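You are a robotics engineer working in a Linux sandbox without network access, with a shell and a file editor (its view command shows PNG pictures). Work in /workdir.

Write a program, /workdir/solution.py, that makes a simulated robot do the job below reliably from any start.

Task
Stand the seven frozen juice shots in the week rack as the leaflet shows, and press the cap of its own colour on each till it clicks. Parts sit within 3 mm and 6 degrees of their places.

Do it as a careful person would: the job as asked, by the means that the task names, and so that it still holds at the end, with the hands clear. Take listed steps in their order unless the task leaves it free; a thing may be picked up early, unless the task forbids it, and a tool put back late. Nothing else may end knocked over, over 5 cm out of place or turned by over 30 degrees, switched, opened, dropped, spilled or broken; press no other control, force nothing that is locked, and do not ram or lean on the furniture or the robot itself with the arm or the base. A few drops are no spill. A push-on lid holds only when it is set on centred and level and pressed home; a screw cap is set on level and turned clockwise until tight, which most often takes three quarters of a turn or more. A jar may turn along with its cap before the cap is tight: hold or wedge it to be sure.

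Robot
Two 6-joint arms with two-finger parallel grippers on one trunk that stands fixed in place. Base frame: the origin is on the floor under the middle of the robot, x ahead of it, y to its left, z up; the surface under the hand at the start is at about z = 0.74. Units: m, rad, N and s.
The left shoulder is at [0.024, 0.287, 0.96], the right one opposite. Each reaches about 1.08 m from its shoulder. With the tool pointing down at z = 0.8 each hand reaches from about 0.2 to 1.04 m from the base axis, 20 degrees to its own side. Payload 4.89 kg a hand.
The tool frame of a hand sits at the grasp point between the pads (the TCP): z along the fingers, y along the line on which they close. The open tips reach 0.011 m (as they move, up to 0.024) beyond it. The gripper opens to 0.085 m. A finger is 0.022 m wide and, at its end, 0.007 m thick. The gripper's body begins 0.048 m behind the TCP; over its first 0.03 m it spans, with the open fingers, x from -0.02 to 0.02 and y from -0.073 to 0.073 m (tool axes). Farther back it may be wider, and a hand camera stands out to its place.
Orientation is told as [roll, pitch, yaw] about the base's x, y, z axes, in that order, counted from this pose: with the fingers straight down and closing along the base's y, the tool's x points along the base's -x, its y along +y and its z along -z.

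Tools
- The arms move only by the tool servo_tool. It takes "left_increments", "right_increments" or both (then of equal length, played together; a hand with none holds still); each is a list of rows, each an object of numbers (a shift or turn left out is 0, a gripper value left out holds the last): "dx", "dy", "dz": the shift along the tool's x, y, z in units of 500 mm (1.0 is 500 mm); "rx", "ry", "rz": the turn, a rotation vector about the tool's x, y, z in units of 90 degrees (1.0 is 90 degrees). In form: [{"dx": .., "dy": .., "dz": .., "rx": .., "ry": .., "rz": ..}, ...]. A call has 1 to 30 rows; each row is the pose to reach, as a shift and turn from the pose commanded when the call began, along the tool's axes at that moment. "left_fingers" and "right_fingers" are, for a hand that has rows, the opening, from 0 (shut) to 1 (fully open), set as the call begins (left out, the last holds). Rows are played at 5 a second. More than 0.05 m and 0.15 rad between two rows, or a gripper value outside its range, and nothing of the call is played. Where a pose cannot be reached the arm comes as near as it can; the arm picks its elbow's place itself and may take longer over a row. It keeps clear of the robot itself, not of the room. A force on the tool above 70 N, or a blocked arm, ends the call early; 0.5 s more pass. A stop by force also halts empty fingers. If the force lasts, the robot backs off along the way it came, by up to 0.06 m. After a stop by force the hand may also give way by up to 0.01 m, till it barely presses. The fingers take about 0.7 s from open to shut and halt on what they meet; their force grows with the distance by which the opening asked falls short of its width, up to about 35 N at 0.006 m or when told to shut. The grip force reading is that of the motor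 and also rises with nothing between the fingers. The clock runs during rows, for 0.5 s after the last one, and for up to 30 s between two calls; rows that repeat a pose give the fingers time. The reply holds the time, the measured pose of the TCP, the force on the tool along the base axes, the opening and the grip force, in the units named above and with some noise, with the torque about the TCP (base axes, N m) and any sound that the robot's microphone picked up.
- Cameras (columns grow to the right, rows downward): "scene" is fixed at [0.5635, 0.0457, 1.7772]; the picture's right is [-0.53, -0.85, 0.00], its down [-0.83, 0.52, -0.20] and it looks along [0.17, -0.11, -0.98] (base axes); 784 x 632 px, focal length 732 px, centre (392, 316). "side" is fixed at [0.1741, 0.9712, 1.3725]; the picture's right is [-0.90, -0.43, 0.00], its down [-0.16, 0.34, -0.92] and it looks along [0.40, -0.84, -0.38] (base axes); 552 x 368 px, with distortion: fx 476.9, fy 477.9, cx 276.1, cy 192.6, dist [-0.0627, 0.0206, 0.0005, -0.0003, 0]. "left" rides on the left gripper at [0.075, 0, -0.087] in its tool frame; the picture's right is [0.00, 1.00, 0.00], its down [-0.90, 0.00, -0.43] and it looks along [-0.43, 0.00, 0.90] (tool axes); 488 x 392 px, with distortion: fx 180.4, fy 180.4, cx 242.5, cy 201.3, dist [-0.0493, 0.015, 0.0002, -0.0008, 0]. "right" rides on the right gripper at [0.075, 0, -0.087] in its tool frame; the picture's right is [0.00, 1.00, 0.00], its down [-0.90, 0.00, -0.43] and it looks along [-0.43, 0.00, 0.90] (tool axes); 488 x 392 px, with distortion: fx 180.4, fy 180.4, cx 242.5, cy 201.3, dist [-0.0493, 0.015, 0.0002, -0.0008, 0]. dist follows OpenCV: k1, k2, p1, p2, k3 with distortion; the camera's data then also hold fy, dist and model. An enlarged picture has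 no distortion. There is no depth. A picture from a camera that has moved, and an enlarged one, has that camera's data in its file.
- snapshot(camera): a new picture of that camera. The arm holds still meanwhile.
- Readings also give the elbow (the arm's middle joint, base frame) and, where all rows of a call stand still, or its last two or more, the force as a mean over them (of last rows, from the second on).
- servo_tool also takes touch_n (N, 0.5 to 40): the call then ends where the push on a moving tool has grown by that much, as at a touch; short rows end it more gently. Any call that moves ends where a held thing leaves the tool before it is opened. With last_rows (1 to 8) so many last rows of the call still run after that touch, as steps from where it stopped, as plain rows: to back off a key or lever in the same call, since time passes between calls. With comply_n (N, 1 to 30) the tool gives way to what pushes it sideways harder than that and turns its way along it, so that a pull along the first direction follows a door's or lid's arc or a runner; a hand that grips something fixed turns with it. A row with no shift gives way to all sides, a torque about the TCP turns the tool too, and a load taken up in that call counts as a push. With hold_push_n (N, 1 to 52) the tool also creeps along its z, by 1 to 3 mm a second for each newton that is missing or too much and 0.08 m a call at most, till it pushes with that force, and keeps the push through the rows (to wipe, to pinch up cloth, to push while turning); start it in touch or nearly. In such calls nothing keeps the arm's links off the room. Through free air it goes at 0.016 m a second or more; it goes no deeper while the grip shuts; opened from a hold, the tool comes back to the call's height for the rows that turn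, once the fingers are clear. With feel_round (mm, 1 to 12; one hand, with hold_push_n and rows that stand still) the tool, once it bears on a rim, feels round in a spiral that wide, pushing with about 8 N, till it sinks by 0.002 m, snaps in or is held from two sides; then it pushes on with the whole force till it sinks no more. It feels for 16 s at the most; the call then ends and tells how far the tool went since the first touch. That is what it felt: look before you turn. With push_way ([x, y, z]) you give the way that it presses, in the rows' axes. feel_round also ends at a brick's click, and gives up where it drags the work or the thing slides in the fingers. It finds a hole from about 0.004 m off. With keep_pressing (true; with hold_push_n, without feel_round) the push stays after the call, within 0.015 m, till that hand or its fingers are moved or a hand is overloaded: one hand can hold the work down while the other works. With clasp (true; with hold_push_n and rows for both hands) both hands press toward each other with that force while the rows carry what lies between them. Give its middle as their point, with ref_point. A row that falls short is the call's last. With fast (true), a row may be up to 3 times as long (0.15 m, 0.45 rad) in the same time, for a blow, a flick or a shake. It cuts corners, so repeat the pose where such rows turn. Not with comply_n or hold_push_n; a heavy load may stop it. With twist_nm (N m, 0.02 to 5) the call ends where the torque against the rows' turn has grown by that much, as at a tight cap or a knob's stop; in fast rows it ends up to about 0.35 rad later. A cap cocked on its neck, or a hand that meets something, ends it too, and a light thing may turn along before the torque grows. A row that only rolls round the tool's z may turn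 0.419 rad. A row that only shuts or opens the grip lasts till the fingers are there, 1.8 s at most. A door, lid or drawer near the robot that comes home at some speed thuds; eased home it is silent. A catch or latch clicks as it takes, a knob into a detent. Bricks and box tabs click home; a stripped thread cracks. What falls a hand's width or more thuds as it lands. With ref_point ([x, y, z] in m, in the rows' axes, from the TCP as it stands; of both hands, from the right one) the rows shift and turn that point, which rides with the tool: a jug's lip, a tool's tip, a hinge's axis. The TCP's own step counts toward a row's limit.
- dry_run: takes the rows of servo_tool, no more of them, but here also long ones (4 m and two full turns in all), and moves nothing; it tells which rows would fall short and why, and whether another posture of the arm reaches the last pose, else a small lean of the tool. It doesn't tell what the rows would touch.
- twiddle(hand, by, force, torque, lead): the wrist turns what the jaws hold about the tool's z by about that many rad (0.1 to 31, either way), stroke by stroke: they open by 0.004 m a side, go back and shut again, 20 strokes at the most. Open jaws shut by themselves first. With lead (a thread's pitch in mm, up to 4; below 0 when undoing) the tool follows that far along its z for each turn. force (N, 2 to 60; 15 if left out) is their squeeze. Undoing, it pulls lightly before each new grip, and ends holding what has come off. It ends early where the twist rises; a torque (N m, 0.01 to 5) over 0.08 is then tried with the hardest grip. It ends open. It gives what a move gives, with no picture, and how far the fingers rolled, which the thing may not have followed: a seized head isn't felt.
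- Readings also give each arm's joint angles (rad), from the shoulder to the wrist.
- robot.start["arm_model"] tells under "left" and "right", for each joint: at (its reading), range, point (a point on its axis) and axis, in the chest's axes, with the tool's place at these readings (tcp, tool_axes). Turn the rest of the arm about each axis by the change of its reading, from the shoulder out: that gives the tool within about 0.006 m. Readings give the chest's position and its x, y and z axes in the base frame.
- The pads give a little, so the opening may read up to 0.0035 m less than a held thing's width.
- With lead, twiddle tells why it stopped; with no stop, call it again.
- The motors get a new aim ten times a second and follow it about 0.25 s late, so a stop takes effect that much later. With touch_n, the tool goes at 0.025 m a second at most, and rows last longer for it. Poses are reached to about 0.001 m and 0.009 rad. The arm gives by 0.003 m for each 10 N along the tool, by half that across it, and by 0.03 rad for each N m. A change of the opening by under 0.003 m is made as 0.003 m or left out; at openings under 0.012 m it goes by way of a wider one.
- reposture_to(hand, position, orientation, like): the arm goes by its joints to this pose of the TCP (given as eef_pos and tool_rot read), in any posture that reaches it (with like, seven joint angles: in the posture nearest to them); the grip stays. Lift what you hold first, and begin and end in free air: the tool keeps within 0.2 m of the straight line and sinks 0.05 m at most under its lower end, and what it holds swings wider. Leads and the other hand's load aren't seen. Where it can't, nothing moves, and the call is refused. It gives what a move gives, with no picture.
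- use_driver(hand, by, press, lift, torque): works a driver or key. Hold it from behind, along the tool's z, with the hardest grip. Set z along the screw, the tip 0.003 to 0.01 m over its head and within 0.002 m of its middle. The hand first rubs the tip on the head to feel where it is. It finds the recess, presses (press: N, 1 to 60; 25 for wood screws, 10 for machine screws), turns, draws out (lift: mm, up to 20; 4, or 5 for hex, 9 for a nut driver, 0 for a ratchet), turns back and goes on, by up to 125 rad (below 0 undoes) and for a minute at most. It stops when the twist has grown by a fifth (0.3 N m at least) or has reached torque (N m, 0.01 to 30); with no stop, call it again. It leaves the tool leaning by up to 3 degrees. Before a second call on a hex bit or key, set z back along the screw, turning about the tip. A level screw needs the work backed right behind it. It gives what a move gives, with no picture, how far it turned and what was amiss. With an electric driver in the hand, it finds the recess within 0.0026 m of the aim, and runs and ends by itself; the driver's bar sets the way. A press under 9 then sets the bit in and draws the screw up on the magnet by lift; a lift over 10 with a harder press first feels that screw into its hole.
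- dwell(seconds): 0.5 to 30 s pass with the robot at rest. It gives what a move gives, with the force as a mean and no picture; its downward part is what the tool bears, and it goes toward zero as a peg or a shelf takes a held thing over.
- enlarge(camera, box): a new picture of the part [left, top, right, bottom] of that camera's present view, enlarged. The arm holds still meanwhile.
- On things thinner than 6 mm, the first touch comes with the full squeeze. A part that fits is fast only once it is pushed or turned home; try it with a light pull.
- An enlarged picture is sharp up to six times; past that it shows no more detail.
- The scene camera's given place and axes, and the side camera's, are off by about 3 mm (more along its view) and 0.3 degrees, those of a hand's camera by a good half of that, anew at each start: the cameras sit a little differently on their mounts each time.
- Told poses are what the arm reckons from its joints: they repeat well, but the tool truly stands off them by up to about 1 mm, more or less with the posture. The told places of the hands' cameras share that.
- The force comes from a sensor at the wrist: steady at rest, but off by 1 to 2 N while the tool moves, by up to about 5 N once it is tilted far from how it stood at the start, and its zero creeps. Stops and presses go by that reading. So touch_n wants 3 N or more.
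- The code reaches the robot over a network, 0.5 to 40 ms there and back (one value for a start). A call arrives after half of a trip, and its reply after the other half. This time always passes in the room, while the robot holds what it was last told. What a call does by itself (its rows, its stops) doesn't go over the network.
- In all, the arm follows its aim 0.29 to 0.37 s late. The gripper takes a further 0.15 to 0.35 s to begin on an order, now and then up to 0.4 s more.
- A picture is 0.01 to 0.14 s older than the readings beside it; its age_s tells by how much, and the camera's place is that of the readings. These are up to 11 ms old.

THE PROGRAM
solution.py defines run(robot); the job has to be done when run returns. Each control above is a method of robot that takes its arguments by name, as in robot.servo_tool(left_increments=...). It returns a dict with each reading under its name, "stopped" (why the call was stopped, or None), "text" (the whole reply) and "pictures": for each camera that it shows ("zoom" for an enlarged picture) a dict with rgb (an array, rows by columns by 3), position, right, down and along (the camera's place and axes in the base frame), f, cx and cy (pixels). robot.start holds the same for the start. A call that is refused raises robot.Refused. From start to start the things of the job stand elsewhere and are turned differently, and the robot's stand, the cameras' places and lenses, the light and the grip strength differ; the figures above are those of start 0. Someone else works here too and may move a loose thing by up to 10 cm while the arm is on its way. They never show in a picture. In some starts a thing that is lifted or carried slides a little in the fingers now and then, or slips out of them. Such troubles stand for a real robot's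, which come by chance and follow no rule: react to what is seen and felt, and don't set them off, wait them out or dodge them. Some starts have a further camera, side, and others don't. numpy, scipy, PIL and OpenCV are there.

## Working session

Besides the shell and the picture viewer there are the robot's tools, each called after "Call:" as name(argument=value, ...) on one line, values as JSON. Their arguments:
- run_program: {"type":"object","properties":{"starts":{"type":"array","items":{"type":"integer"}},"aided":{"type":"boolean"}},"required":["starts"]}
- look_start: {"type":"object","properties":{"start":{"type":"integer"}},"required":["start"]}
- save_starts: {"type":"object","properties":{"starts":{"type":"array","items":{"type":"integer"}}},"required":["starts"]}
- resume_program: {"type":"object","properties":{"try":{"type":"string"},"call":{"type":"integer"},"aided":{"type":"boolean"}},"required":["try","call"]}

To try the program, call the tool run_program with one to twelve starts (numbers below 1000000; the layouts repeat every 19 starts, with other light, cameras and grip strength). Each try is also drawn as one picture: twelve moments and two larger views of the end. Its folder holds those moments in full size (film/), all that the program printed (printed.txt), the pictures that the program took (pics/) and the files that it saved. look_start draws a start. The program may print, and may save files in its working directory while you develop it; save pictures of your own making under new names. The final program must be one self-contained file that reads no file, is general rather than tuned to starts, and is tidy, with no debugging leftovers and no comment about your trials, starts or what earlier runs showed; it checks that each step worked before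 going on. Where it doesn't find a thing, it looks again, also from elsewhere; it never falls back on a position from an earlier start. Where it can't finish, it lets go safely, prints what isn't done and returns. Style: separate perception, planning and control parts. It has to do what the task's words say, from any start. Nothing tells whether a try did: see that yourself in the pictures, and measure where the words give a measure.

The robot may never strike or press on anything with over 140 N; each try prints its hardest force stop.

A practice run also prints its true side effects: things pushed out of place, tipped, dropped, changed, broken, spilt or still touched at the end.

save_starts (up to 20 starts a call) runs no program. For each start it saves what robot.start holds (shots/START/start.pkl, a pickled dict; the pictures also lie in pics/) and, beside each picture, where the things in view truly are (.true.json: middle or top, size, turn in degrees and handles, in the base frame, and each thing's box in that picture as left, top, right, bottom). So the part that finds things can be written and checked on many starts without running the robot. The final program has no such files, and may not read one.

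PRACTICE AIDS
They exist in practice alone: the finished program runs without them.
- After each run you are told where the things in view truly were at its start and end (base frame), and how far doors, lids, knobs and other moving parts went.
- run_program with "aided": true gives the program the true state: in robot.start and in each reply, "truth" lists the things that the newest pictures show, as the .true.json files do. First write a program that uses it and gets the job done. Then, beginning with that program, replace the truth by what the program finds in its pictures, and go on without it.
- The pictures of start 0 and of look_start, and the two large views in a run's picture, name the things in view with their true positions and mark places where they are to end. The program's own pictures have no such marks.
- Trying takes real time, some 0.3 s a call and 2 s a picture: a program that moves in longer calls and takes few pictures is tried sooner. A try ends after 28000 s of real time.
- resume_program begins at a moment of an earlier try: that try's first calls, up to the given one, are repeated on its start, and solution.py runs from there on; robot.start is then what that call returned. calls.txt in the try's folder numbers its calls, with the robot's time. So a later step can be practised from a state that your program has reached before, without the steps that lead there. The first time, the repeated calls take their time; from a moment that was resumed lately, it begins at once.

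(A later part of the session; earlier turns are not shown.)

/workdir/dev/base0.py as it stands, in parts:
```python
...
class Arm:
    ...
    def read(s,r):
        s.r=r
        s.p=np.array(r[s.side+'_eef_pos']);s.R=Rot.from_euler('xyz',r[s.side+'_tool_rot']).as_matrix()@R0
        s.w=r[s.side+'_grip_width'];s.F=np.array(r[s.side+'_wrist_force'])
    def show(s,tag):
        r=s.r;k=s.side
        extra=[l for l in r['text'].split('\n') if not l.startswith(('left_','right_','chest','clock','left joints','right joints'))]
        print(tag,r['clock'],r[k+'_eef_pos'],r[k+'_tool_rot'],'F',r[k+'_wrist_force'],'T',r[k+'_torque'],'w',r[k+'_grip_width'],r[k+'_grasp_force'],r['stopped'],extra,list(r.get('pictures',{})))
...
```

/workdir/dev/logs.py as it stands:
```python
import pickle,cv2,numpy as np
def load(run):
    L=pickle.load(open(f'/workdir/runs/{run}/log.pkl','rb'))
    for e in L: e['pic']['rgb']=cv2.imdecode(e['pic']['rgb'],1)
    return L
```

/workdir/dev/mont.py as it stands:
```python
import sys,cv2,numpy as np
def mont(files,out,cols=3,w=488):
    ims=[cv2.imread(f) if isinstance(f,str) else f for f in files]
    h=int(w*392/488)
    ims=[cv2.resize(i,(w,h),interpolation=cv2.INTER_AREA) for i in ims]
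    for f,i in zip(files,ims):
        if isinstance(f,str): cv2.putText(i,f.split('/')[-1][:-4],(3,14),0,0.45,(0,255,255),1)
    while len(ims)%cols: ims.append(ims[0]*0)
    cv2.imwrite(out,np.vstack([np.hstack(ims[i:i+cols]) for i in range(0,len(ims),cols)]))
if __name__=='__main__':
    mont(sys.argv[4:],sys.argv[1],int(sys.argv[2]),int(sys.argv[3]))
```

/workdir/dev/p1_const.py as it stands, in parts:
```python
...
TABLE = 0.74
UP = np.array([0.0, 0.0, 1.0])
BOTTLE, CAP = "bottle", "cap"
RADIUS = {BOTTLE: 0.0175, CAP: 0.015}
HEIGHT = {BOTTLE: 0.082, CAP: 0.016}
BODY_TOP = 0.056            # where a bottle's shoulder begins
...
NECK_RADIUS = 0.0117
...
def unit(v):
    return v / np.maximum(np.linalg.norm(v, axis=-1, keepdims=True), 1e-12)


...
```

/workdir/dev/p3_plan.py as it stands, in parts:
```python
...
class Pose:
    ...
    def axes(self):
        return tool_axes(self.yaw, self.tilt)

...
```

View /workdir/runs/007_start0/film.png

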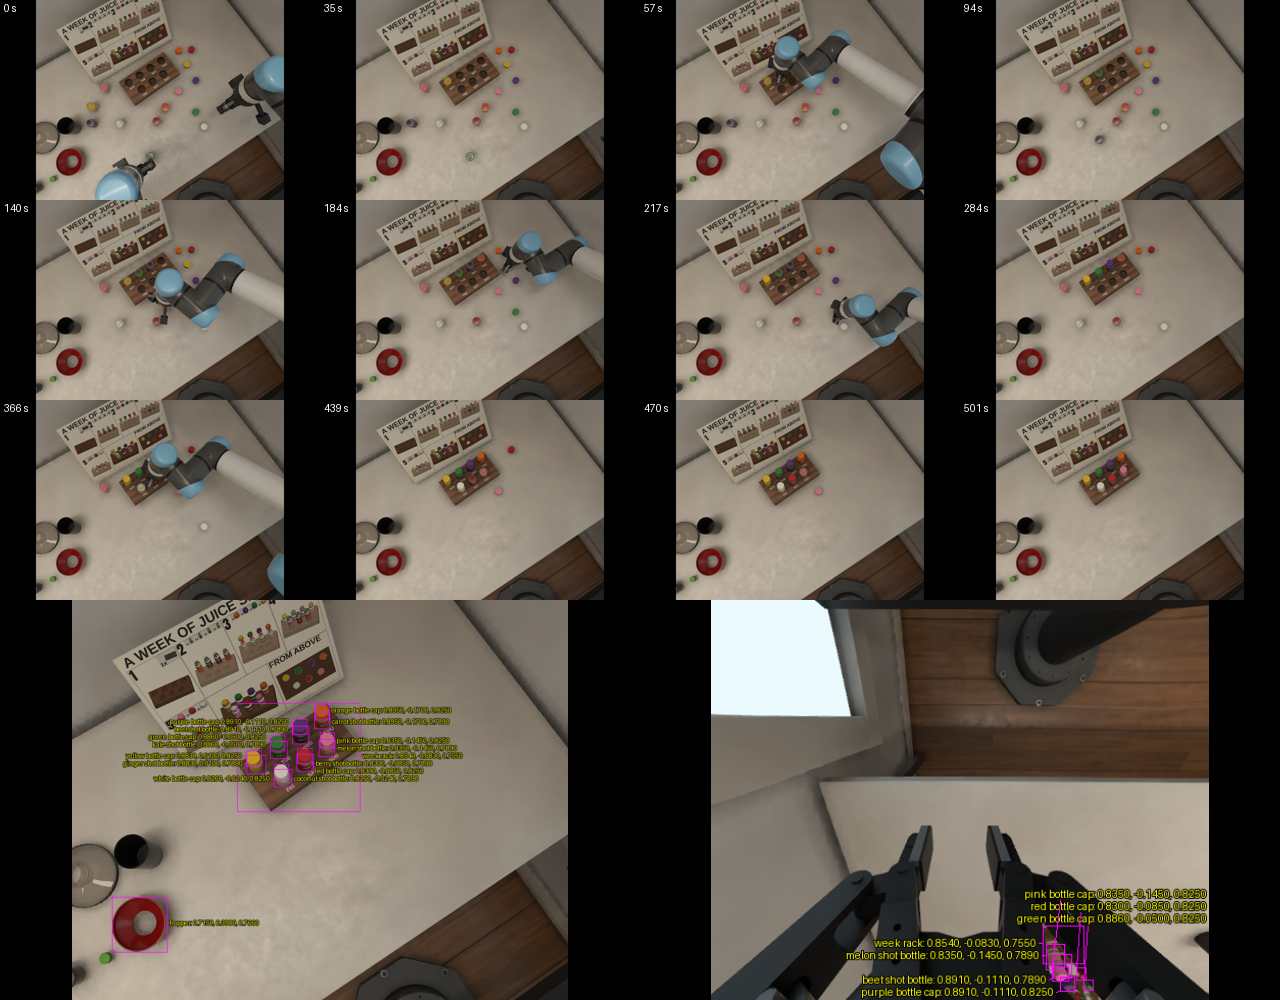

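```bash
cd /workdir; ls runs; ls v | head -50; python3 -c "
import sys;sys.path.insert(0,'dev')
from logs import *
L=load('007_start0')
e=[x for x in L if x['tag']=='survey'][0]
print({k:(v if k!='rgb' else v.shape) for k,v in e['pic'].items()})
for n,t in e['truth'].items(): print(t)
cv2.imwrite('v/s.png',cv2.resize(e['pic']['rgb'][...,::-1],None,fx=1.5,fy=1.5,interpolation=cv2.INTER_CUBIC))
"
```

```text
002_start0
003_start0
004_start0
005_start0
006_start0
007_start0
007_start1
007_start15
007_start6
a.png
b.png
m0.png
m1.png
m2.png
m3.png
m4.png
{'position': array([0.5635, 0.0457, 1.7772]), 'right': array([-0.5315, -0.847 ,  0.    ]), 'down': array([-0.8293,  0.5204, -0.2038]), 'along': array([ 0.1726, -0.1083, -0.979 ]), 'f': 731.5, 'cx': 392.0, 'cy': 316.0, 'age_s': 0.093, 'rgb': (632, 784, 3)}
{'name': 'week rack', 'centre': [0.853, -0.083, 0.755], 'size': [0.25, 0.128, 0.03], 'yaw': -86.0, 'tilt': 0, 'foot_top_z': [0.74, 0.77]}
{'name': 'ginger shot bottle', 'centre': [0.871, 0.202, 0.781], 'size': [0.035, 0.035, 0.082], 'yaw': -126.0, 'tilt': 0, 'foot_top_z': [0.74, 0.822]}
{'name': 'kale shot bottle', 'centre': [0.556, 0.098, 0.781], 'size': [0.035, 0.035, 0.082], 'yaw': -90.0, 'tilt': 0, 'foot_top_z': [0.74, 0.822]}
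{'name': 'beet shot bottle', 'centre': [0.809, 0.238, 0.781], 'size': [0.035, 0.035, 0.082], 'yaw': 179.0, 'tilt': 0, 'foot_top_z': [0.74, 0.822]}
{'name': 'carrot shot bottle', 'centre': [0.697, -0.068, 0.781], 'size': [0.035, 0.035, 0.082], 'yaw': 145.0, 'tilt': 0, 'foot_top_z': [0.74, 0.822]}
{'name': 'coconut shot bottle', 'centre': [0.744, 0.137, 0.781], 'size': [0.035, 0.035, 0.082], 'yaw': 68.0, 'tilt': 0, 'foot_top_z': [0.74, 0.822]}
{'name': 'berry shot bottle', 'centre': [0.666, -0.004, 0.781], 'size': [0.035, 0.035, 0.082], 'yaw': -162.0, 'tilt': 0, 'foot_top_z': [0.74, 0.822]}
{'name': 'melon shot bottle', 'centre': [0.918, 0.114, 0.781], 'size': [0.035, 0.035, 0.082], 'yaw': -171.0, 'tilt': 0, 'foot_top_z': [0.74, 0.822]}
{'name': 'yellow bottle cap', 'centre': [0.819, -0.267, 0.748], 'size': [0.03, 0.03, 0.016], 'yaw': 35.0, 'tilt': 0, 'foot_top_z': [0.74, 0.756]}
{'name': 'green bottle cap', 'centre': [0.612, -0.176, 0.748], 'size': [0.03, 0.03, 0.016], 'yaw': 57.0, 'tilt': 0, 'foot_top_z': [0.74, 0.756]}
{'name': 'purple bottle cap', 'centre': [0.733, -0.259, 0.748], 'size': [0.03, 0.03, 0.016], 'yaw': -4.0, 'tilt': 0, 'foot_top_z': [0.74, 0.756]}
{'name': 'orange bottle cap', 'centre': [0.898, -0.272, 0.748], 'size': [0.03, 0.03, 0.016], 'yaw': -6.0, 'tilt': 0, 'foot_top_z': [0.74, 0.756]}
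{'name': 'white bottle cap', 'centre': [0.538, -0.17, 0.748], 'size': [0.03, 0.03, 0.016], 'yaw': 129.0, 'tilt': 0, 'foot_top_z': [0.74, 0.756]}
{'name': 'red bottle cap', 'centre': [0.871, -0.327, 0.748], 'size': [0.03, 0.03, 0.016], 'yaw': -95.0, 'tilt': 0, 'foot_top_z': [0.74, 0.756]}
{'name': 'pink bottle cap', 'centre': [0.733, -0.163, 0.748], 'size': [0.03, 0.03, 0.016], 'yaw': -74.0, 'tilt': 0, 'foot_top_z': [0.74, 0.756]}
{'name': 'hopper', 'centre': [0.715, 0.39, 0.766], 'size': [0.11, 0.11, 0.052], 'yaw': -90.0, 'tilt': 0, 'foot_top_z': [0.74, 0.792]}
```

View /workdir/v/s.png

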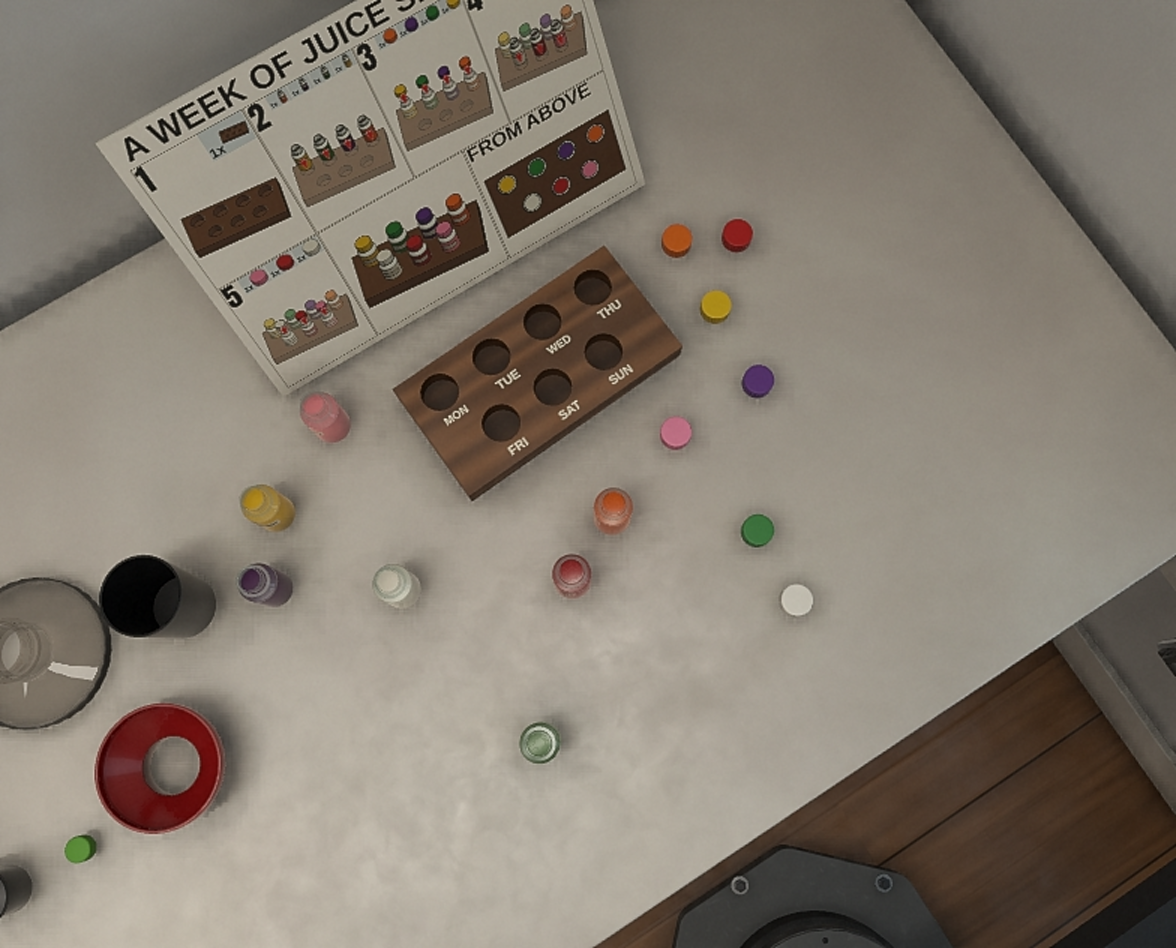

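```bash
cd /workdir; python3 dev/mont.py v/m0.png 4 392 $(for i in 1 2 3 4 5 6 7 8 9 10 11 12; do echo shots/$i/pics/000_scene.png; done)
```

```text
(no output)
```

View /workdir/v/m0.png

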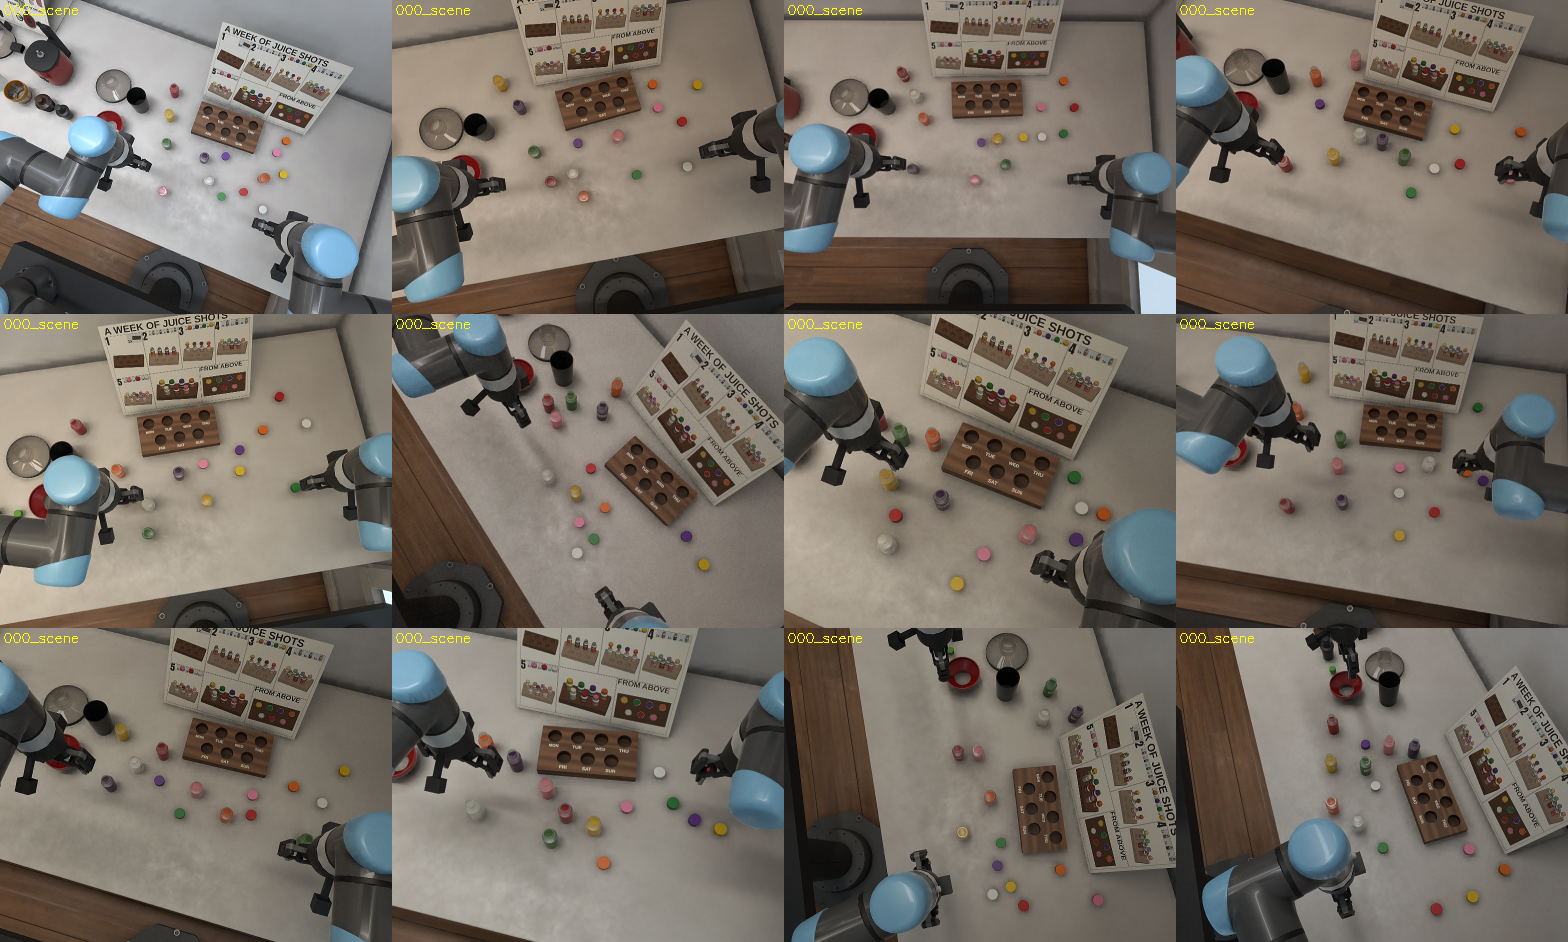

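```bash
cd /workdir; python3 -c "
import sys;sys.path.insert(0,'dev')
from logs import *;from mont import mont
ims=[]
for run,part in (('007_start0',('bottle','green')),('007_start6',('bottle','white')),('007_start1',('cap','white')),('007_start15',('cap','purple'))):
    L=load(run)
    for tag in ('pick','held','near','after'):
        e=[x for x in L if x['tag']==tag and x.get('part')==part][-1]
        ims.append(e['pic']['rgb'][...,::-1].copy())
mont(ims,'v/m0.png',4,488)
"
```

```text
(no output)
```

View /workdir/v/m0.png

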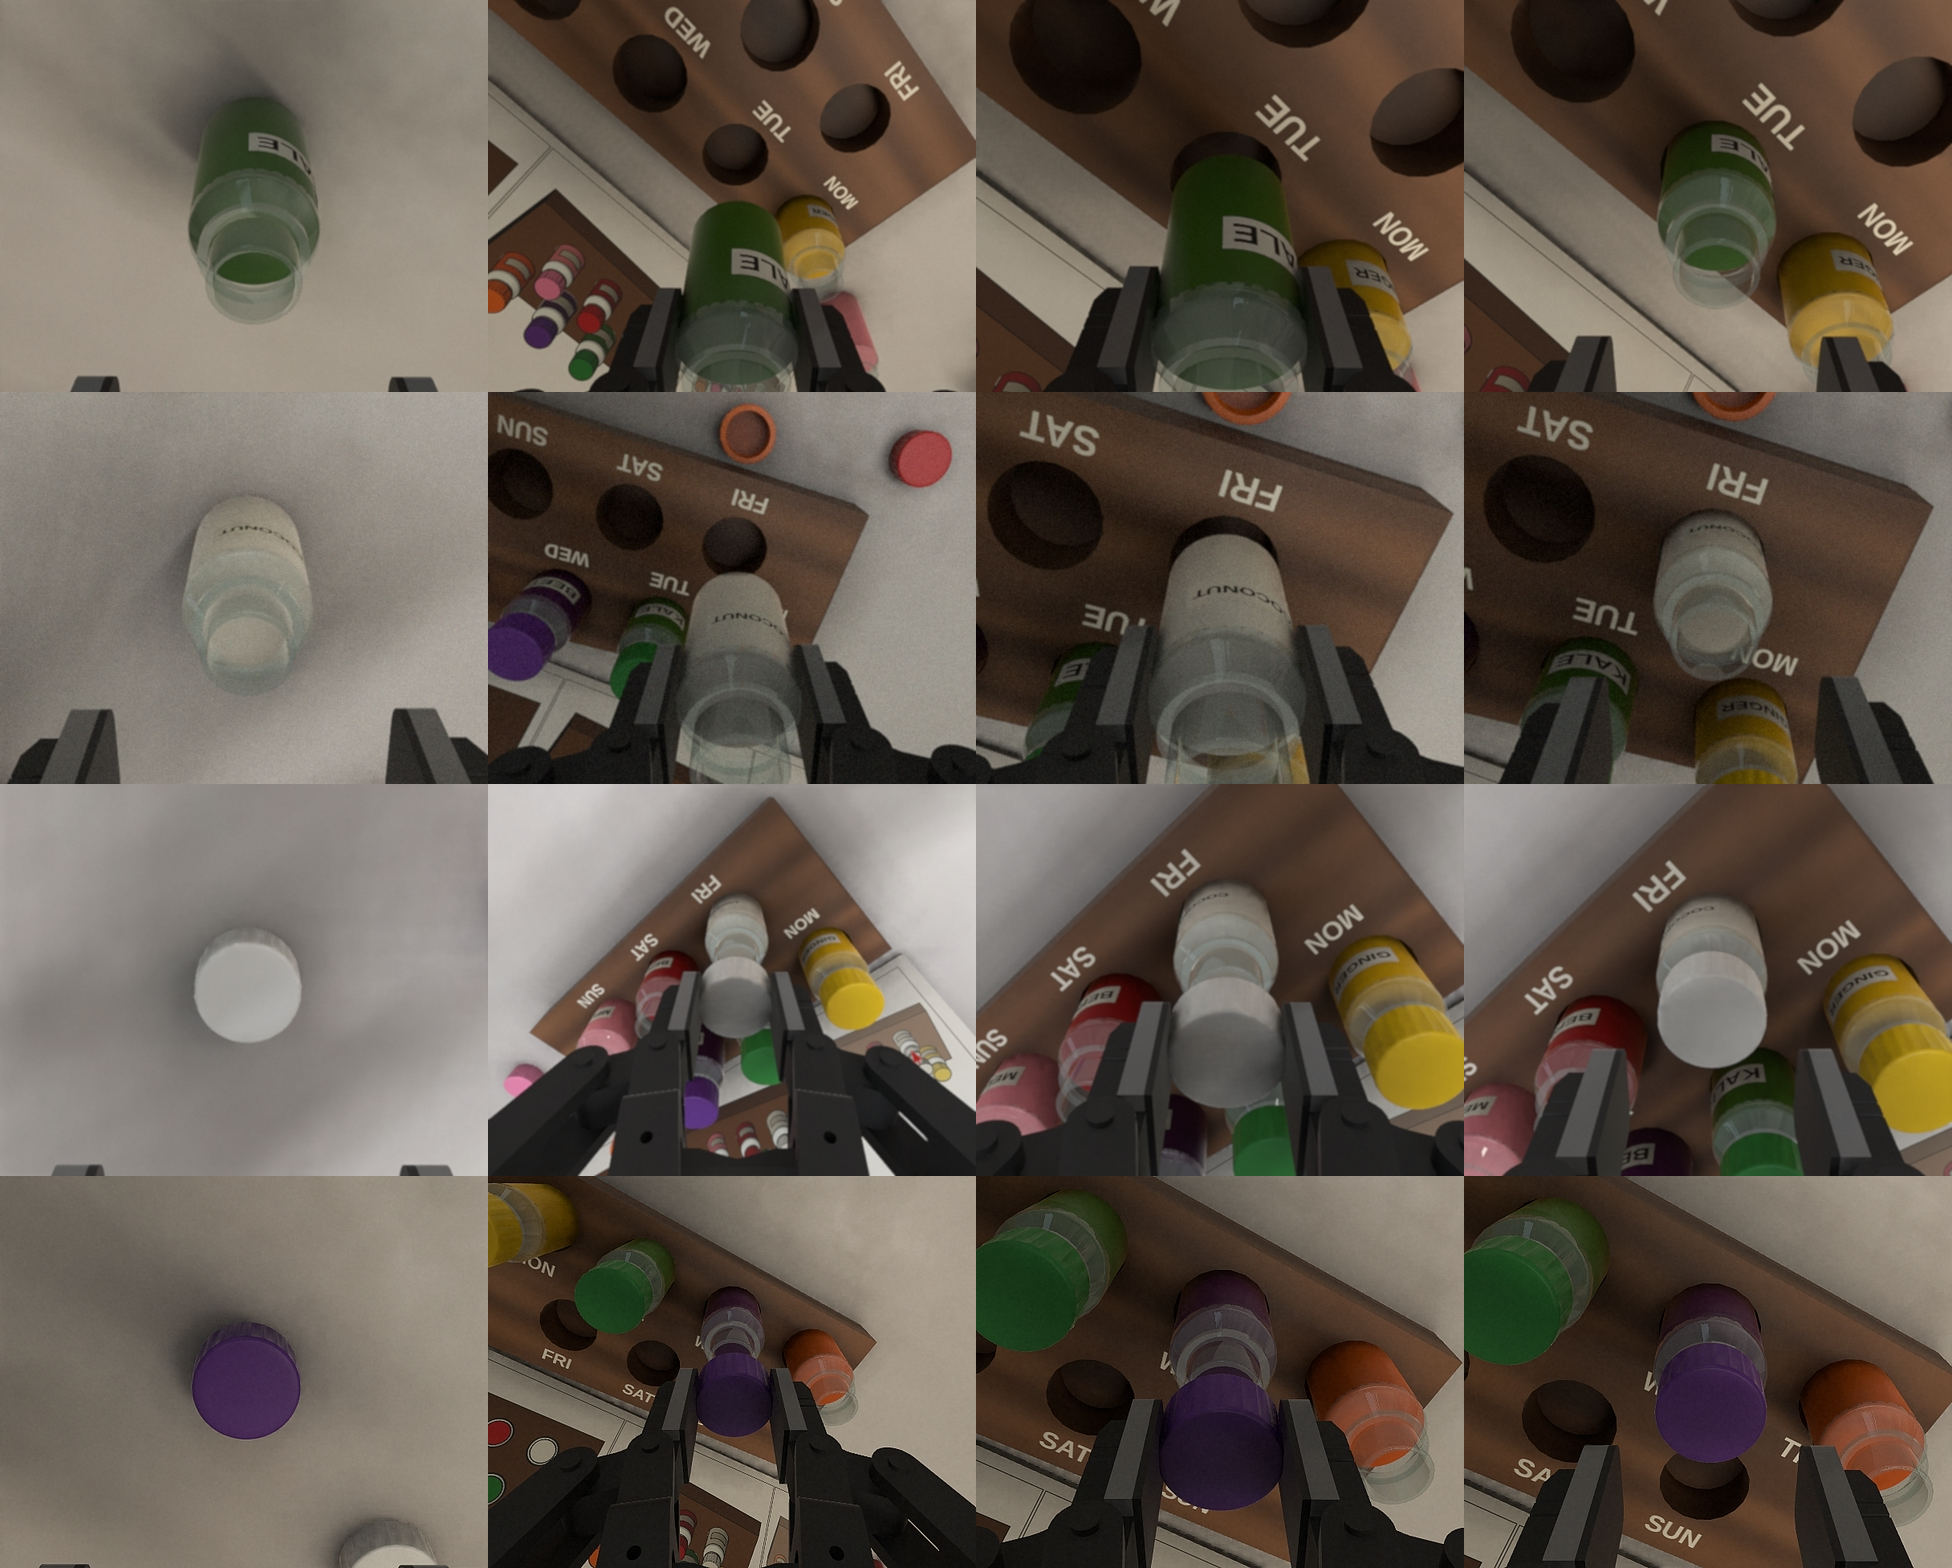

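```bash
cd /workdir; for s in 0 1 6 15; do echo == $s; grep -E "tilt [0-9]+ h|over in hand|near in hand|LOST|STOP" runs/007_start$s/printed.txt | awk '/ h 0/{printf "\n%s %s t%s h%s:",$1,$2,$5,$7} /in hand/{s=$0; sub(/.*in hand/,"",s); sub(/yaw.*/,"",s); gsub(/ +/," ",s); printf "%s",s} /LOST/{printf " %s",$0}' | cut -c1-130; echo; done
```

```text
== 0

yellow bottle t10 h0.049: [ 1.5 -0.1 22.9] tilt 0  [ 0.8 0.6 23. ] tilt 0 
green bottle t10 h0.049: [ 1.1 -0.4 22.4] tilt 0  [ 0.8 -0.4 22.3] tilt 0 
purple bottle t0 h0.049: [-0.1 0.5 23.6] tilt 1 
purple bottle t0 h0.049: [-0.3 -0.5 24.6] tilt 1  [-0.1 -0.6 24.2] tilt 1 
orange bottle t0 h0.049:    LOST [ 0.6967 -0.0688  0.8974] 0.0 
orange bottle t0 h0.049: [-0.2 -0. 22.2] tilt 1  [-0.3 0.4 22.5] tilt 1 
yellow cap t10 h0.010: [ 0.1 0.1 20. ] tilt 0  [ 0. -0.2 19.8] tilt 0 
green cap t10 h0.010:
green cap t10 h0.010: [ 0.6 -0.5 20.4] tilt 0  [ 0.4 -0.3 20.4] tilt 0 
purple cap t0 h0.009: [ 0.3 0.4 18.3] tilt 0  [ 0.3 -0.1 18.4] tilt 0 
orange cap t0 h0.009: [ 0. 0.2 19.2] tilt 0  [ 0.4 0.3 19.2] tilt 0 
white bottle t0 h0.049: [-0.9 -0.3 22.9] tilt 0  [-0.8 0.3 23.7] tilt 0 
red bottle t10 h0.049: [ 1. 0.2 22.3] tilt 0  [ 1. 0.1 22.7] tilt 0 
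pink bottle t34 h0.049: [ 3.9 0.3 23.5] tilt 0  [ 3.2 0.3 23.8] tilt 0 
white cap t0 h0.009: [-1.8 -0.3 18.4] tilt 0  [-1.3 -0.3 19. ] tilt 0 
red cap t0 h0.009: [ 0.8 -0. 18.5] tilt 0  [ 1.4 0.1 17.8] tilt 0 
pink cap t0 h0.009: [-0.3 0.2 19.2] tilt 0  [ 0.3 0.5 18.6] tilt 0 

== 1

yellow bottle t0 h0.049: [ 0.4 0.1 22.1] tilt 0  [-0.1 -0.3 22.3] tilt 0 
green bottle t0 h0.049: [ 1.1 -0.5 22.7] tilt 0  [ 0.5 -0.2 22.6] tilt 0 
purple bottle t10 h0.049: [-1. -0. 22.1] tilt 0  [-1.5 1. 21.8] tilt 0 
orange bottle t0 h0.049: [ 0.6 0.7 23.3] tilt 0  [ 0.8 0.7 23.7] tilt 0 
yellow cap t10 h0.010: [-0.1 -0.1 19.9] tilt 0  [ 0.2 0.2 20.7] tilt 0 
green cap t0 h0.009: [-0.7 -0.2 17.7] tilt 1  [-0.9 -0.7 17.9] tilt 1 
purple cap t10 h0.010: [ 0.3 0.4 19.2] tilt 0  [-0.1 0. 19.8] tilt 0 
orange cap t0 h0.009: [ 0.4 -0.2 19.5] tilt 0  [ 0.3 0.7 20.5] tilt 0 
white bottle t10 h0.049: [ 2. -0.1 22.2] tilt 0  [ 2.1 0.1 21.5] tilt 0 
red bottle t0 h0.054: [-1.5 0.2 26.9] tilt 0  [-2.2 -0.2 26.7] tilt 0 
pink bottle t10 h0.049: [ 1. -0.3 23.8] tilt 1  [ 1. 0.9 23.2] tilt 1 
white cap t0 h0.009: [-0. -0.2 19.3] tilt 0  [ 0.3 -0.3 19.7] tilt 0 
red cap t0 h0.009: [-0.2 0.3 18.6] tilt 0  [-0.1 0.5 18.6] tilt 0 
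pink cap t0 h0.009: [-0.9 -0.2 19. ] tilt 0  [-0.3 0.5 19. ] tilt 0 

== 6

yellow bottle t18 h0.049: [ 1.3 -0.1 22. ] tilt 1  [ 1. -0.2 22. ] tilt 1 
green bottle t0 h0.049: [-0. 0.7 22.3] tilt 0 
green bottle t18 h0.049: [ 1.8 -0.4 22.2] tilt 0  [ 2. -0.3 22.3] tilt 0 
purple bottle t34 h0.049: [ 4.7 0.3 19.9] tilt 0  [ 4.9 0.7 19.5] tilt 0 
orange bottle t18 h0.049: [ 1.1 0.2 20.4] tilt 0 
orange bottle t10 h0.049:    LOST [0.6795 0.1795 0.8887] 0.0 
orange bottle t10 h0.049: [ 1.8 0.1 22.3] tilt 0  [ 2.1 0. 22.2] tilt 0 
yellow cap t18 h0.011: [ 1. 0.2 20.3] tilt 0  [ 1.5 0.6 19.6] tilt 0 
green cap t10 h0.010: [ 1. 0. 18.9] tilt 0  [ 0.6 0.5 19.1] tilt 0 
purple cap t10 h0.010: [ 0.1 0.7 19.2] tilt 0  [ 0.6 0.1 18.6] tilt 0 
orange cap t10 h0.010:    LOST [ 0.745  -0.1025  0.8774] 0.0 
white bottle t0 h0.049: [-0.5 0. 21.9] tilt 0  [-0.6 0.6 22.2] tilt 0 
red bottle t0 h0.049: [ 1.6 -0.6 25.3] tilt 0 
red bottle t10 h0.049: [ 1.6 -0.1 21.7] tilt 0  [ 2.2 0. 22.5] tilt 0 
pink bottle t18 h0.054: [ 2.9 -0.4 27.8] tilt 0  [ 3.4 -0.3 27.1] tilt 0 
white cap t0 h0.009: [-0.1 0.3 18.7] tilt 0  [-0.7 0.2 18.6] tilt 0 
red cap t0 h0.009: [ 0.6 0.2 18.9] tilt 0  [ 0.4 0.4 18.5] tilt 0 
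pink cap t0 h0.009: [-0.2 0.2 18.2] tilt 0  [-0.5 -0.1 18.4] tilt 0 

== 15

yellow bottle t0 h0.049: [-0. -0.5 22.4] tilt 0  [ 0.4 -0.1 22.3] tilt 0 
green bottle t0 h0.049: [-1.4 -0.1 21. ] tilt 0  [-1.2 0.2 20.7] tilt 0 
purple bottle t0 h0.049: [-0.5 -0.6 23.1] tilt 0  [-0.4 -0.3 23.1] tilt 0 
orange bottle t0 h0.049: [-0.3 -0.1 22.4] tilt 0  [ 0.1 -0.6 22.6] tilt 0 
yellow cap t0 h0.009: [-0.5 -0.7 19.6] tilt 0  [-1.1 -0.9 19.4] tilt 0 
green cap t0 h0.009:
green cap t0 h0.009: [-0.2 -0.5 18.7] tilt 0  [ 0.6 -0.3 18.4] tilt 0 
purple cap t0 h0.009: [-0.6 0.1 19.1] tilt 0  [-0.3 0.2 19.1] tilt 0 
orange cap t0 h0.009: [ 0.4 -0.4 18.9] tilt 0  [ 0.4 -0.6 19.7] tilt 0 
white bottle t10 h0.049: [ 0.5 0.2 21.8] tilt 0  [ 0.8 -0.1 22. ] tilt 0 
red bottle t10 h0.049: [ 1.8 0.3 22.3] tilt 1  [ 1.4 0.1 21.9] tilt 0 
pink bottle t0 h0.054: [-0.1 -0.3 26.9] tilt 1  [-0. -0.2 26.8] tilt 1 
white cap t0 h0.009: [-1. -0.6 18. ] tilt 0  [-0.9 -0.3 17.8] tilt 0 
red cap t0 h0.009: [ 2.3 0.3 20.2] tilt 0  [ 1.9 -0.8 20.3] tilt 0 
pink cap t0 h0.009: [-1. 0.2 19.5] tilt 0  [-1.1 -0.9 20.2] tilt 0 
```

Call:
save_starts(starts=[19,20,21,22,23,24,25,26,27,28,29,30,31,32,33,34,35,36,37,38])

```text
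shots/19: start.pkl, pics/000_scene.true.json, pics/000_right.true.json, pics/000_left.true.json, pics/000_side.true.json
shots/20: start.pkl, pics/000_scene.true.json, pics/000_right.true.json, pics/000_left.true.json, pics/000_side.true.json
shots/21: start.pkl, pics/000_scene.true.json, pics/000_right.true.json, pics/000_left.true.json, pics/000_side.true.json
shots/22: start.pkl, pics/000_scene.true.json, pics/000_right.true.json, pics/000_left.true.json, pics/000_side.true.json
shots/23: start.pkl, pics/000_scene.true.json, pics/000_right.true.json, pics/000_left.true.json, pics/000_side.true.json
shots/24: start.pkl, pics/000_scene.true.json, pics/000_right.true.json, pics/000_left.true.json, pics/000_side.true.json
shots/25: start.pkl, pics/000_scene.true.json, pics/000_right.true.json, pics/000_left.true.json, pics/000_side.true.json
shots/26: start.pkl, pics/000_scene.true.json, pics/000_right.true.json, pics/000_left.true.json, pics/000_side.true.json
shots/27: start.pkl, pics/000_scene.true.json, pics/000_right.true.json, pics/000_left.true.json, pics/000_side.true.json
shots/28: start.pkl, pics/000_scene.true.json, pics/000_right.true.json, pics/000_left.true.json, pics/000_side.true.json
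shots/29: start.pkl, pics/000_scene.true.json, pics/000_right.true.json, pics/000_left.true.json, pics/000_side.true.json
shots/30: start.pkl, pics/000_scene.true.json, pics/000_right.true.json, pics/000_left.true.json, pics/000_side.true.json
shots/31: start.pkl, pics/000_scene.true.json, pics/000_right.true.json, pics/000_left.true.json, pics/000_side.true.json
shots/32: start.pkl, pics/000_scene.true.json, pics/000_right.true.json, pics/000_left.true.json, pics/000_side.true.json
shots/33: start.pkl, pics/000_scene.true.json, pics/000_right.true.json, pics/000_left.true.json, pics/000_side.true.json
shots/34: start.pkl, pics/000_scene.true.json, pics/000_right.true.json, pics/000_left.true.json, pics/000_side.true.json
shots/35: start.pkl, pics/000_scene.true.json, pics/000_right.true.json, pics/000_left.true.json, pics/000_side.true.json
shots/36: start.pkl, pics/000_scene.true.json, pics/000_right.true.json, pics/000_left.true.json, pics/000_side.true.json
shots/37: start.pkl, pics/000_scene.true.json, pics/000_right.true.json, pics/000_left.true.json, pics/000_side.true.json
shots/38: start.pkl, pics/000_scene.true.json, pics/000_right.true.json, pics/000_left.true.json, pics/000_side.true.json
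```

Call:
save_starts(starts=[39,40,41,42,43,44,45,46,47,48,49,50,51,52,53,54,55,56,57,58])

```text
shots/39: start.pkl, pics/000_scene.true.json, pics/000_right.true.json, pics/000_left.true.json, pics/000_side.true.json
shots/40: start.pkl, pics/000_scene.true.json, pics/000_right.true.json, pics/000_left.true.json, pics/000_side.true.json
shots/41: start.pkl, pics/000_scene.true.json, pics/000_right.true.json, pics/000_left.true.json, pics/000_side.true.json
shots/42: start.pkl, pics/000_scene.true.json, pics/000_right.true.json, pics/000_left.true.json, pics/000_side.true.json
shots/43: start.pkl, pics/000_scene.true.json, pics/000_right.true.json, pics/000_left.true.json, pics/000_side.true.json
shots/44: start.pkl, pics/000_scene.true.json, pics/000_right.true.json, pics/000_left.true.json, pics/000_side.true.json
shots/45: start.pkl, pics/000_scene.true.json, pics/000_right.true.json, pics/000_left.true.json, pics/000_side.true.json
shots/46: start.pkl, pics/000_scene.true.json, pics/000_right.true.json, pics/000_left.true.json, pics/000_side.true.json
shots/47: start.pkl, pics/000_scene.true.json, pics/000_right.true.json, pics/000_left.true.json, pics/000_side.true.json
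shots/48: start.pkl, pics/000_scene.true.json, pics/000_right.true.json, pics/000_left.true.json, pics/000_side.true.json
shots/49: start.pkl, pics/000_scene.true.json, pics/000_right.true.json, pics/000_left.true.json, pics/000_side.true.json
shots/50: start.pkl, pics/000_scene.true.json, pics/000_right.true.json, pics/000_left.true.json, pics/000_side.true.json
shots/51: start.pkl, pics/000_scene.true.json, pics/000_right.true.json, pics/000_left.true.json, pics/000_side.true.json
shots/52: start.pkl, pics/000_scene.true.json, pics/000_right.true.json, pics/000_left.true.json, pics/000_side.true.json
shots/53: start.pkl, pics/000_scene.true.json, pics/000_right.true.json, pics/000_left.true.json, pics/000_side.true.json
shots/54: start.pkl, pics/000_scene.true.json, pics/000_right.true.json, pics/000_left.true.json, pics/000_side.true.json
shots/55: start.pkl, pics/000_scene.true.json, pics/000_right.true.json, pics/000_left.true.json, pics/000_side.true.json
shots/56: start.pkl, pics/000_scene.true.json, pics/000_right.true.json, pics/000_left.true.json, pics/000_side.true.json
shots/57: start.pkl, pics/000_scene.true.json, pics/000_right.true.json, pics/000_left.true.json, pics/000_side.true.json
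shots/58: start.pkl, pics/000_scene.true.json, pics/000_right.true.json, pics/000_left.true.json, pics/000_side.true.json
```

```bash
cd /workdir; cat > dev/data.py <<'E'
import pickle,json,glob,cv2,numpy as np,math
NAMES={'yellow':'ginger','green':'kale','purple':'beet','orange':'carrot','white':'coconut','red':'berry','pink':'melon'}
def tname(kind,c): return f'{NAMES[c]} shot bottle' if kind=='bottle' else f'{c} bottle cap'
KEY={tname(k,c):(k,c) for k in ('bottle','cap') for c in NAMES}
def shot(i):
    s=pickle.load(open(f'/workdir/shots/{i}/start.pkl','rb'))
    T={t['name']:t for f in glob.glob(f'/workdir/shots/{i}/pics/*.true.json') for t in json.load(open(f))['things']}
    S={t['name']:t for t in json.load(open(f'/workdir/shots/{i}/pics/000_scene.true.json'))['things']}
    return s,T,S
def load(run):
    L=pickle.load(open(f'/workdir/runs/{run}/log.pkl','rb'))
    for e in L:
        if 'pic' in e: e['pic']['rgb']=cv2.imdecode(e['pic']['rgb'],1)
    return L
def mont(ims,out,cols=3,w=488,ar=392/488):
    ims=[cv2.imread(f) if isinstance(f,str) else f for f in ims];h=int(w*ar)
    ims=[cv2.resize(i,(w,h),interpolation=cv2.INTER_AREA) for i in ims]
    while len(ims)%cols: ims.append(ims[0]*0)
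    cv2.imwrite(out,np.vstack([np.hstack(ims[i:i+cols]) for i in range(0,len(ims),cols)]))
def draw(im,view,strokes,col=(0,255,255),k=1):
    for a,b in (view.project(strokes).reshape(-1,2,2)+0.5)*k-0.5:
        if np.isfinite(a).all() and np.isfinite(b).all() and abs(a).max()<1e4: cv2.line(im,tuple(np.round(a*8).astype(int).tolist()),tuple(np.round(b*8).astype(int).tolist()),col,1,cv2.LINE_AA,3)
def bgr(pic,k=1,gain=1):
    return cv2.resize(np.clip(pic['rgb'][...,::-1]*float(gain),0,255).astype(np.uint8),None,fx=k,fy=k,interpolation=cv2.INTER_CUBIC)
def txt(im,s,p=(3,14),col=(0,255,255)): cv2.putText(im,s,(int(p[0]),int(p[1])),0,0.45,col,1,cv2.LINE_AA)
E
python3 -c "
import sys;sys.path.insert(0,'dev')
from data import *
out=[]
for i in range(59):
    s,T,S=shot(i);p=s['pictures']['scene'];A=np.array([p['right'],p['down'],p['along']]);m=1e9
    for n,t in T.items():
        if n in KEY:
            d=A@(t['centre']-p['position']);u=p['cx']+p['f']*d[0]/d[2];v=p['cy']+p['f']*d[1]/d[2];h,w=p['rgb'].shape[:2]
            m=min(m,min(u,v,w-u,h-v)*d[2]/p['f'])
    out.append((i,len([n for n in T if n in KEY]),round(m,2),'dist' in p,p['rgb'].shape[:2],round(p['position'][2],2),s['pictures']['left']['rgb'].shape[:2],s['pictures']['left']['f']))
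print(sorted(out,key=lambda o:o[2])[:8]);print(set(o[3:5]+o[6:] for o in out));print(min(o[5] for o in out),max(o[5] for o in out),[o[:2] for o in out if o[1]<14])
s,T,S=shot(0);print({k:v for k,v in s['pictures']['left'].items() if k!='rgb'})
"

```

```text
[(7, 14, np.float64(0.1), False, (632, 784), np.float64(1.71), (392, 488), 180.4), (12, 14, np.float64(0.1), False, (632, 784), np.float64(1.75), (392, 488), 180.4), (18, 14, np.float64(0.1), False, (632, 784), np.float64(1.73), (392, 488), 180.4), (41, 14, np.float64(0.1), False, (632, 784), np.float64(1.81), (392, 488), 180.4), (11, 14, np.float64(0.11), False, (632, 784), np.float64(1.82), (392, 488), 180.4), (37, 14, np.float64(0.11), False, (632, 784), np.float64(1.74), (392, 488), 180.4), (25, 14, np.float64(0.12), False, (632, 784), np.float64(1.76), (392, 488), 180.4), (26, 14, np.float64(0.12), False, (632, 784), np.float64(1.73), (392, 488), 180.4)]
{(False, (632, 784), (392, 488), 180.4)}
1.7 2.14 []
{'position': array([0.4641, 0.1523, 1.1386]), 'right': array([5.0e-04, 1.0e+00, 2.4e-03]), 'down': array([ 0.9016, -0.0015,  0.4324]), 'along': array([ 0.4324,  0.0018, -0.9016]), 'f': 180.4, 'cx': 242.5, 'cy': 201.3, 'fy': 180.4, 'dist': array([-0.0493,  0.015 ,  0.0002, -0.0008,  0.    ]), 'model': 'radial', 'age_s': 0.087}
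```

```bash
cd /workdir; cat > dev/p2a.py <<'E'


# ======================================================================================
# Perception
# ======================================================================================

EDGE_CONTRAST = 14.0        # grey levels at which an edge counts half


class View:
    """A picture with its camera."""

    def __init__(self, picture):
        self.rgb = picture["rgb"].astype(np.float32)
        self.origin = np.array(picture["position"])
        self.axes = np.array([picture["right"], picture["down"], picture["along"]])
        self.focal = np.array([picture["f"], picture.get("fy", picture["f"])])
        self.centre = np.array([picture["cx"], picture["cy"]]) - 0.5
        if "dist" in picture:
            lens = np.column_stack([np.vstack([np.diag(self.focal), (0, 0)]), (*self.centre, 1)])
            self.rgb = cv2.undistort(self.rgb, lens, np.array(picture["dist"]))
        self._slopes = {}

    def project(self, points):
        local = (points - self.origin) @ self.axes.T
        return self.centre + self.focal * local[..., :2] / np.maximum(local[..., 2:], 1e-3)

    def sample(self, image, points, outside=0.0):
        """The values of an image of this view at the places where the points show."""
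        return self._lookup(image, self.project(points), outside)

    @staticmethod
    def _lookup(image, pixels, outside=0.0):
        flat = pixels.reshape(-1, 2).astype(np.float32)
        padded = np.pad(flat, ((0, -len(flat) % 1024), (0, 0))).reshape(-1, 1024, 2)
        values = cv2.remap(image, padded, None, cv2.INTER_LINEAR, borderValue=(outside,) * 4)
        return values.reshape(-1, *image.shape[2:])[:len(flat)].reshape(
            *pixels.shape[:-1], *image.shape[2:])

    def cover(self, *bodies):
        """A mask of the picture: one where any of the convex bodies (point sets) shows."""
        mask = np.zeros(self.rgb.shape[:2], np.uint8)
        for body in bodies:
            ahead = body[(body - self.origin) @ self.axes[2] > 0.02]
            if len(ahead):
                cv2.fillConvexPoly(mask, cv2.convexHull(np.int32(self.project(ahead) + 0.5)), 1)
        return mask.astype(np.float32)

    def slopes(self, blur):
        """The picture's colour steps along its columns and rows, at a blur in pixels."""
        blur = 2 ** (round(2 * math.log2(max(blur, 0.7))) / 2)
        if blur not in self._slopes:
            smooth = cv2.GaussianBlur(self.rgb, None, blur) * (2.5 * math.hypot(blur, 0.8))
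            self._slopes[blur] = [cv2.Sobel(smooth, -1, *way, scale=1 / 8)
                                  for way in ((1, 0), (0, 1))]
        return self._slopes[blur]

    def support(self, strokes, blur, hidden):
        """How well the picture's edges follow each outline (a set of strokes), from 0 to 1."""
        ends = self.project(strokes).astype(np.float32)
        run = ends[..., 1, :] - ends[..., 0, :]
        length = np.linalg.norm(run, axis=-1) + 1e-6
        pixels = ends[..., 0, :] + np.multiply.outer(np.float32([1 / 6, 1 / 2, 5 / 6]), run)
        across, down = (self._lookup(slope, pixels).mean(0) for slope in self.slopes(blur))
        contrast = np.linalg.norm(across * run[..., 1:] - down * run[..., :1], axis=-1) / length
        seen = length * (1 - self._lookup(hidden, pixels[1], outside=1.0))
        found = (seen * contrast / (contrast + EDGE_CONTRAST)).sum(-1)
        return found / np.maximum(seen.sum(-1), 0.3 * length.sum(-1))


def fit(view, outline, start, span, step, hidden=None, keep=3, finest=0.0002):
    """The parameters within span of start at which an outline best matches the picture.

    outline turns arrays of parameters (lengths, or angles times a lever) into strokes.
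    Gives the best few fits with their support, the best first.
    """
    hidden = view.cover() if hidden is None else hidden
    start = np.asarray(start, float)
    scale = view.focal[0] / np.linalg.norm(outline(start).mean((0, 1)) - view.origin)

    def support(trials):
        flat = trials.reshape(-1, len(start))
        return np.concatenate([view.support(outline(flat[i:i + 2000]), 0.6 * step * scale, hidden)
                               for i in range(0, len(flat), 2000)]).reshape(trials.shape[:-1])

    def offsets(counts):
        return np.stack(np.meshgrid(*(np.arange(-n, n + 1) for n in counts), indexing="ij"), -1)

    grid = start + step * offsets(np.round(np.asarray(span) / step))
    scores = support(grid)
    peaks = (scores == ndimage.maximum_filter(scores, 3)) & (scores >= 0.2 * scores.max())
    best = grid[peaks][np.argsort(-scores[peaks])[:keep]]
    around = offsets([1] * len(start)).reshape(-1, len(start))
    while step > finest:
        step /= 2
        for _ in range(2):
            trials = best[:, None] + step * around
            scores = support(trials)
            best = trials[np.arange(len(best)), scores.argmax(1)]
    return sorted(zip(best, scores.max(1)), key=lambda found: -found[1])


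def strokes_through(points):
    return np.stack([points[..., :-1, :], points[..., 1:, :]], -2)


def segment(a, b, count):
    share = np.linspace(0, 1, count + 1)[:, None]
    return strokes_through(a[..., None, :] + share * (b - a)[..., None, :])


def arc(centre, first, second, radius, start, end, count):
    """Strokes along a circle whose angles count from the direction first toward second."""
    angle = (np.multiply.outer(start, np.linspace(1, 0, count + 1))
             + np.multiply.outer(end, np.linspace(0, 1, count + 1)))[..., None]
    bulge = 1 + (angle[..., 1:2, :] - angle[..., :1, :]) ** 2 / 12
    ring = np.cos(angle) * first[..., None, :] + np.sin(angle) * second[..., None, :]
    return strokes_through(centre[..., None, :] + radius * bulge * ring)


def part_outline(kind, base, axis, eye, detail=1):
    """The edges that a bottle or cap shows to a camera at eye."""
    radius = RADIUS[kind]
    offset = eye - base
    sideways = offset - (offset * axis).sum(-1, keepdims=True) * axis + 1e-9
    toward = unit(sideways)
    beside = np.cross(axis, toward)
    edge = np.arccos(np.minimum(radius / np.linalg.norm(sideways, axis=-1), 1))
    top = base + (BODY_TOP if kind == BOTTLE else HEIGHT[CAP]) * axis
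    lines = [arc(base, toward, beside, radius, -edge, edge, 6 * detail),
             arc(top, toward, beside, radius, edge, 2 * np.pi - edge, 8 * detail)]
    for angle in (edge[..., None], -edge[..., None]):
        out = radius * (np.cos(angle) * toward + np.sin(angle) * beside)
        lines.append(segment(base + out, top + out, (3 if kind == BOTTLE else 1) * detail))
    if kind == CAP:
        lines.append(arc(top, toward, beside, radius, -edge, edge, 6 * detail))
    else:
        mouth = base + HEIGHT[BOTTLE] * axis
        lines.append(arc(mouth, toward, beside, NECK_RADIUS, 0.0, 2 * np.pi, 8 * detail))
    return np.concatenate(lines, -3)
E
cat > dev/t1.py <<'E'
import sys,time;sys.path.insert(0,'dev')
from data import *
exec(open('dev/p1_const.py').read()+open('dev/p2a.py').read())
ims=[]
for run,c in (('007_start0','green'),('007_start1','purple'),('007_start15','red'),('007_start1','white'),('007_start6','yellow'),('007_start0','pink')):
    L=load(run);e=[x for x in L if x['tag']=='pick' and x['part']==('bottle',c)][0]
    v=View(e['pic']);t=e['truth'][tname('bottle',c)]
    ol=lambda p:part_outline('bottle',np.concatenate([p,np.full(p.shape[:-1]+(1,),TABLE)],-1),UP,v.origin,3)
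    t0=time.time();r=fit(v,ol,t['centre'][:2],(0.015,0.015),0.002);print(c,np.round(1000*(r[0][0]-t['centre'][:2]),1),[round(x[1],2) for x in r],time.time()-t0)
    im=bgr(e['pic'],2,1.3);draw(im,v,ol(r[0][0])[::2],k=2);ims.append(im[130:730,250:750])
mont(ims,'v/m0.png',3,500,1.2)
E
python3 dev/t1.py
```

```text
green [0.9 2.6] [np.float32(0.63), np.float32(0.38), np.float32(0.25)] 0.09357786178588867
purple [ 1.3 -0.4] [np.float32(0.52), np.float32(0.36), np.float32(0.36)] 0.04941225051879883
red [-1.  0.] [np.float32(0.41), np.float32(0.29), np.float32(0.29)] 0.04908442497253418
white [0.1 1.1] [np.float32(0.48), np.float32(0.36), np.float32(0.35)] 0.0504307746887207
yellow [0.1 1.3] [np.float32(0.5), np.float32(0.32), np.float32(0.32)] 0.049585819244384766
pink [0.1 0.3] [np.float32(0.47), np.float32(0.34), np.float32(0.33)] 0.05063199996948242
```

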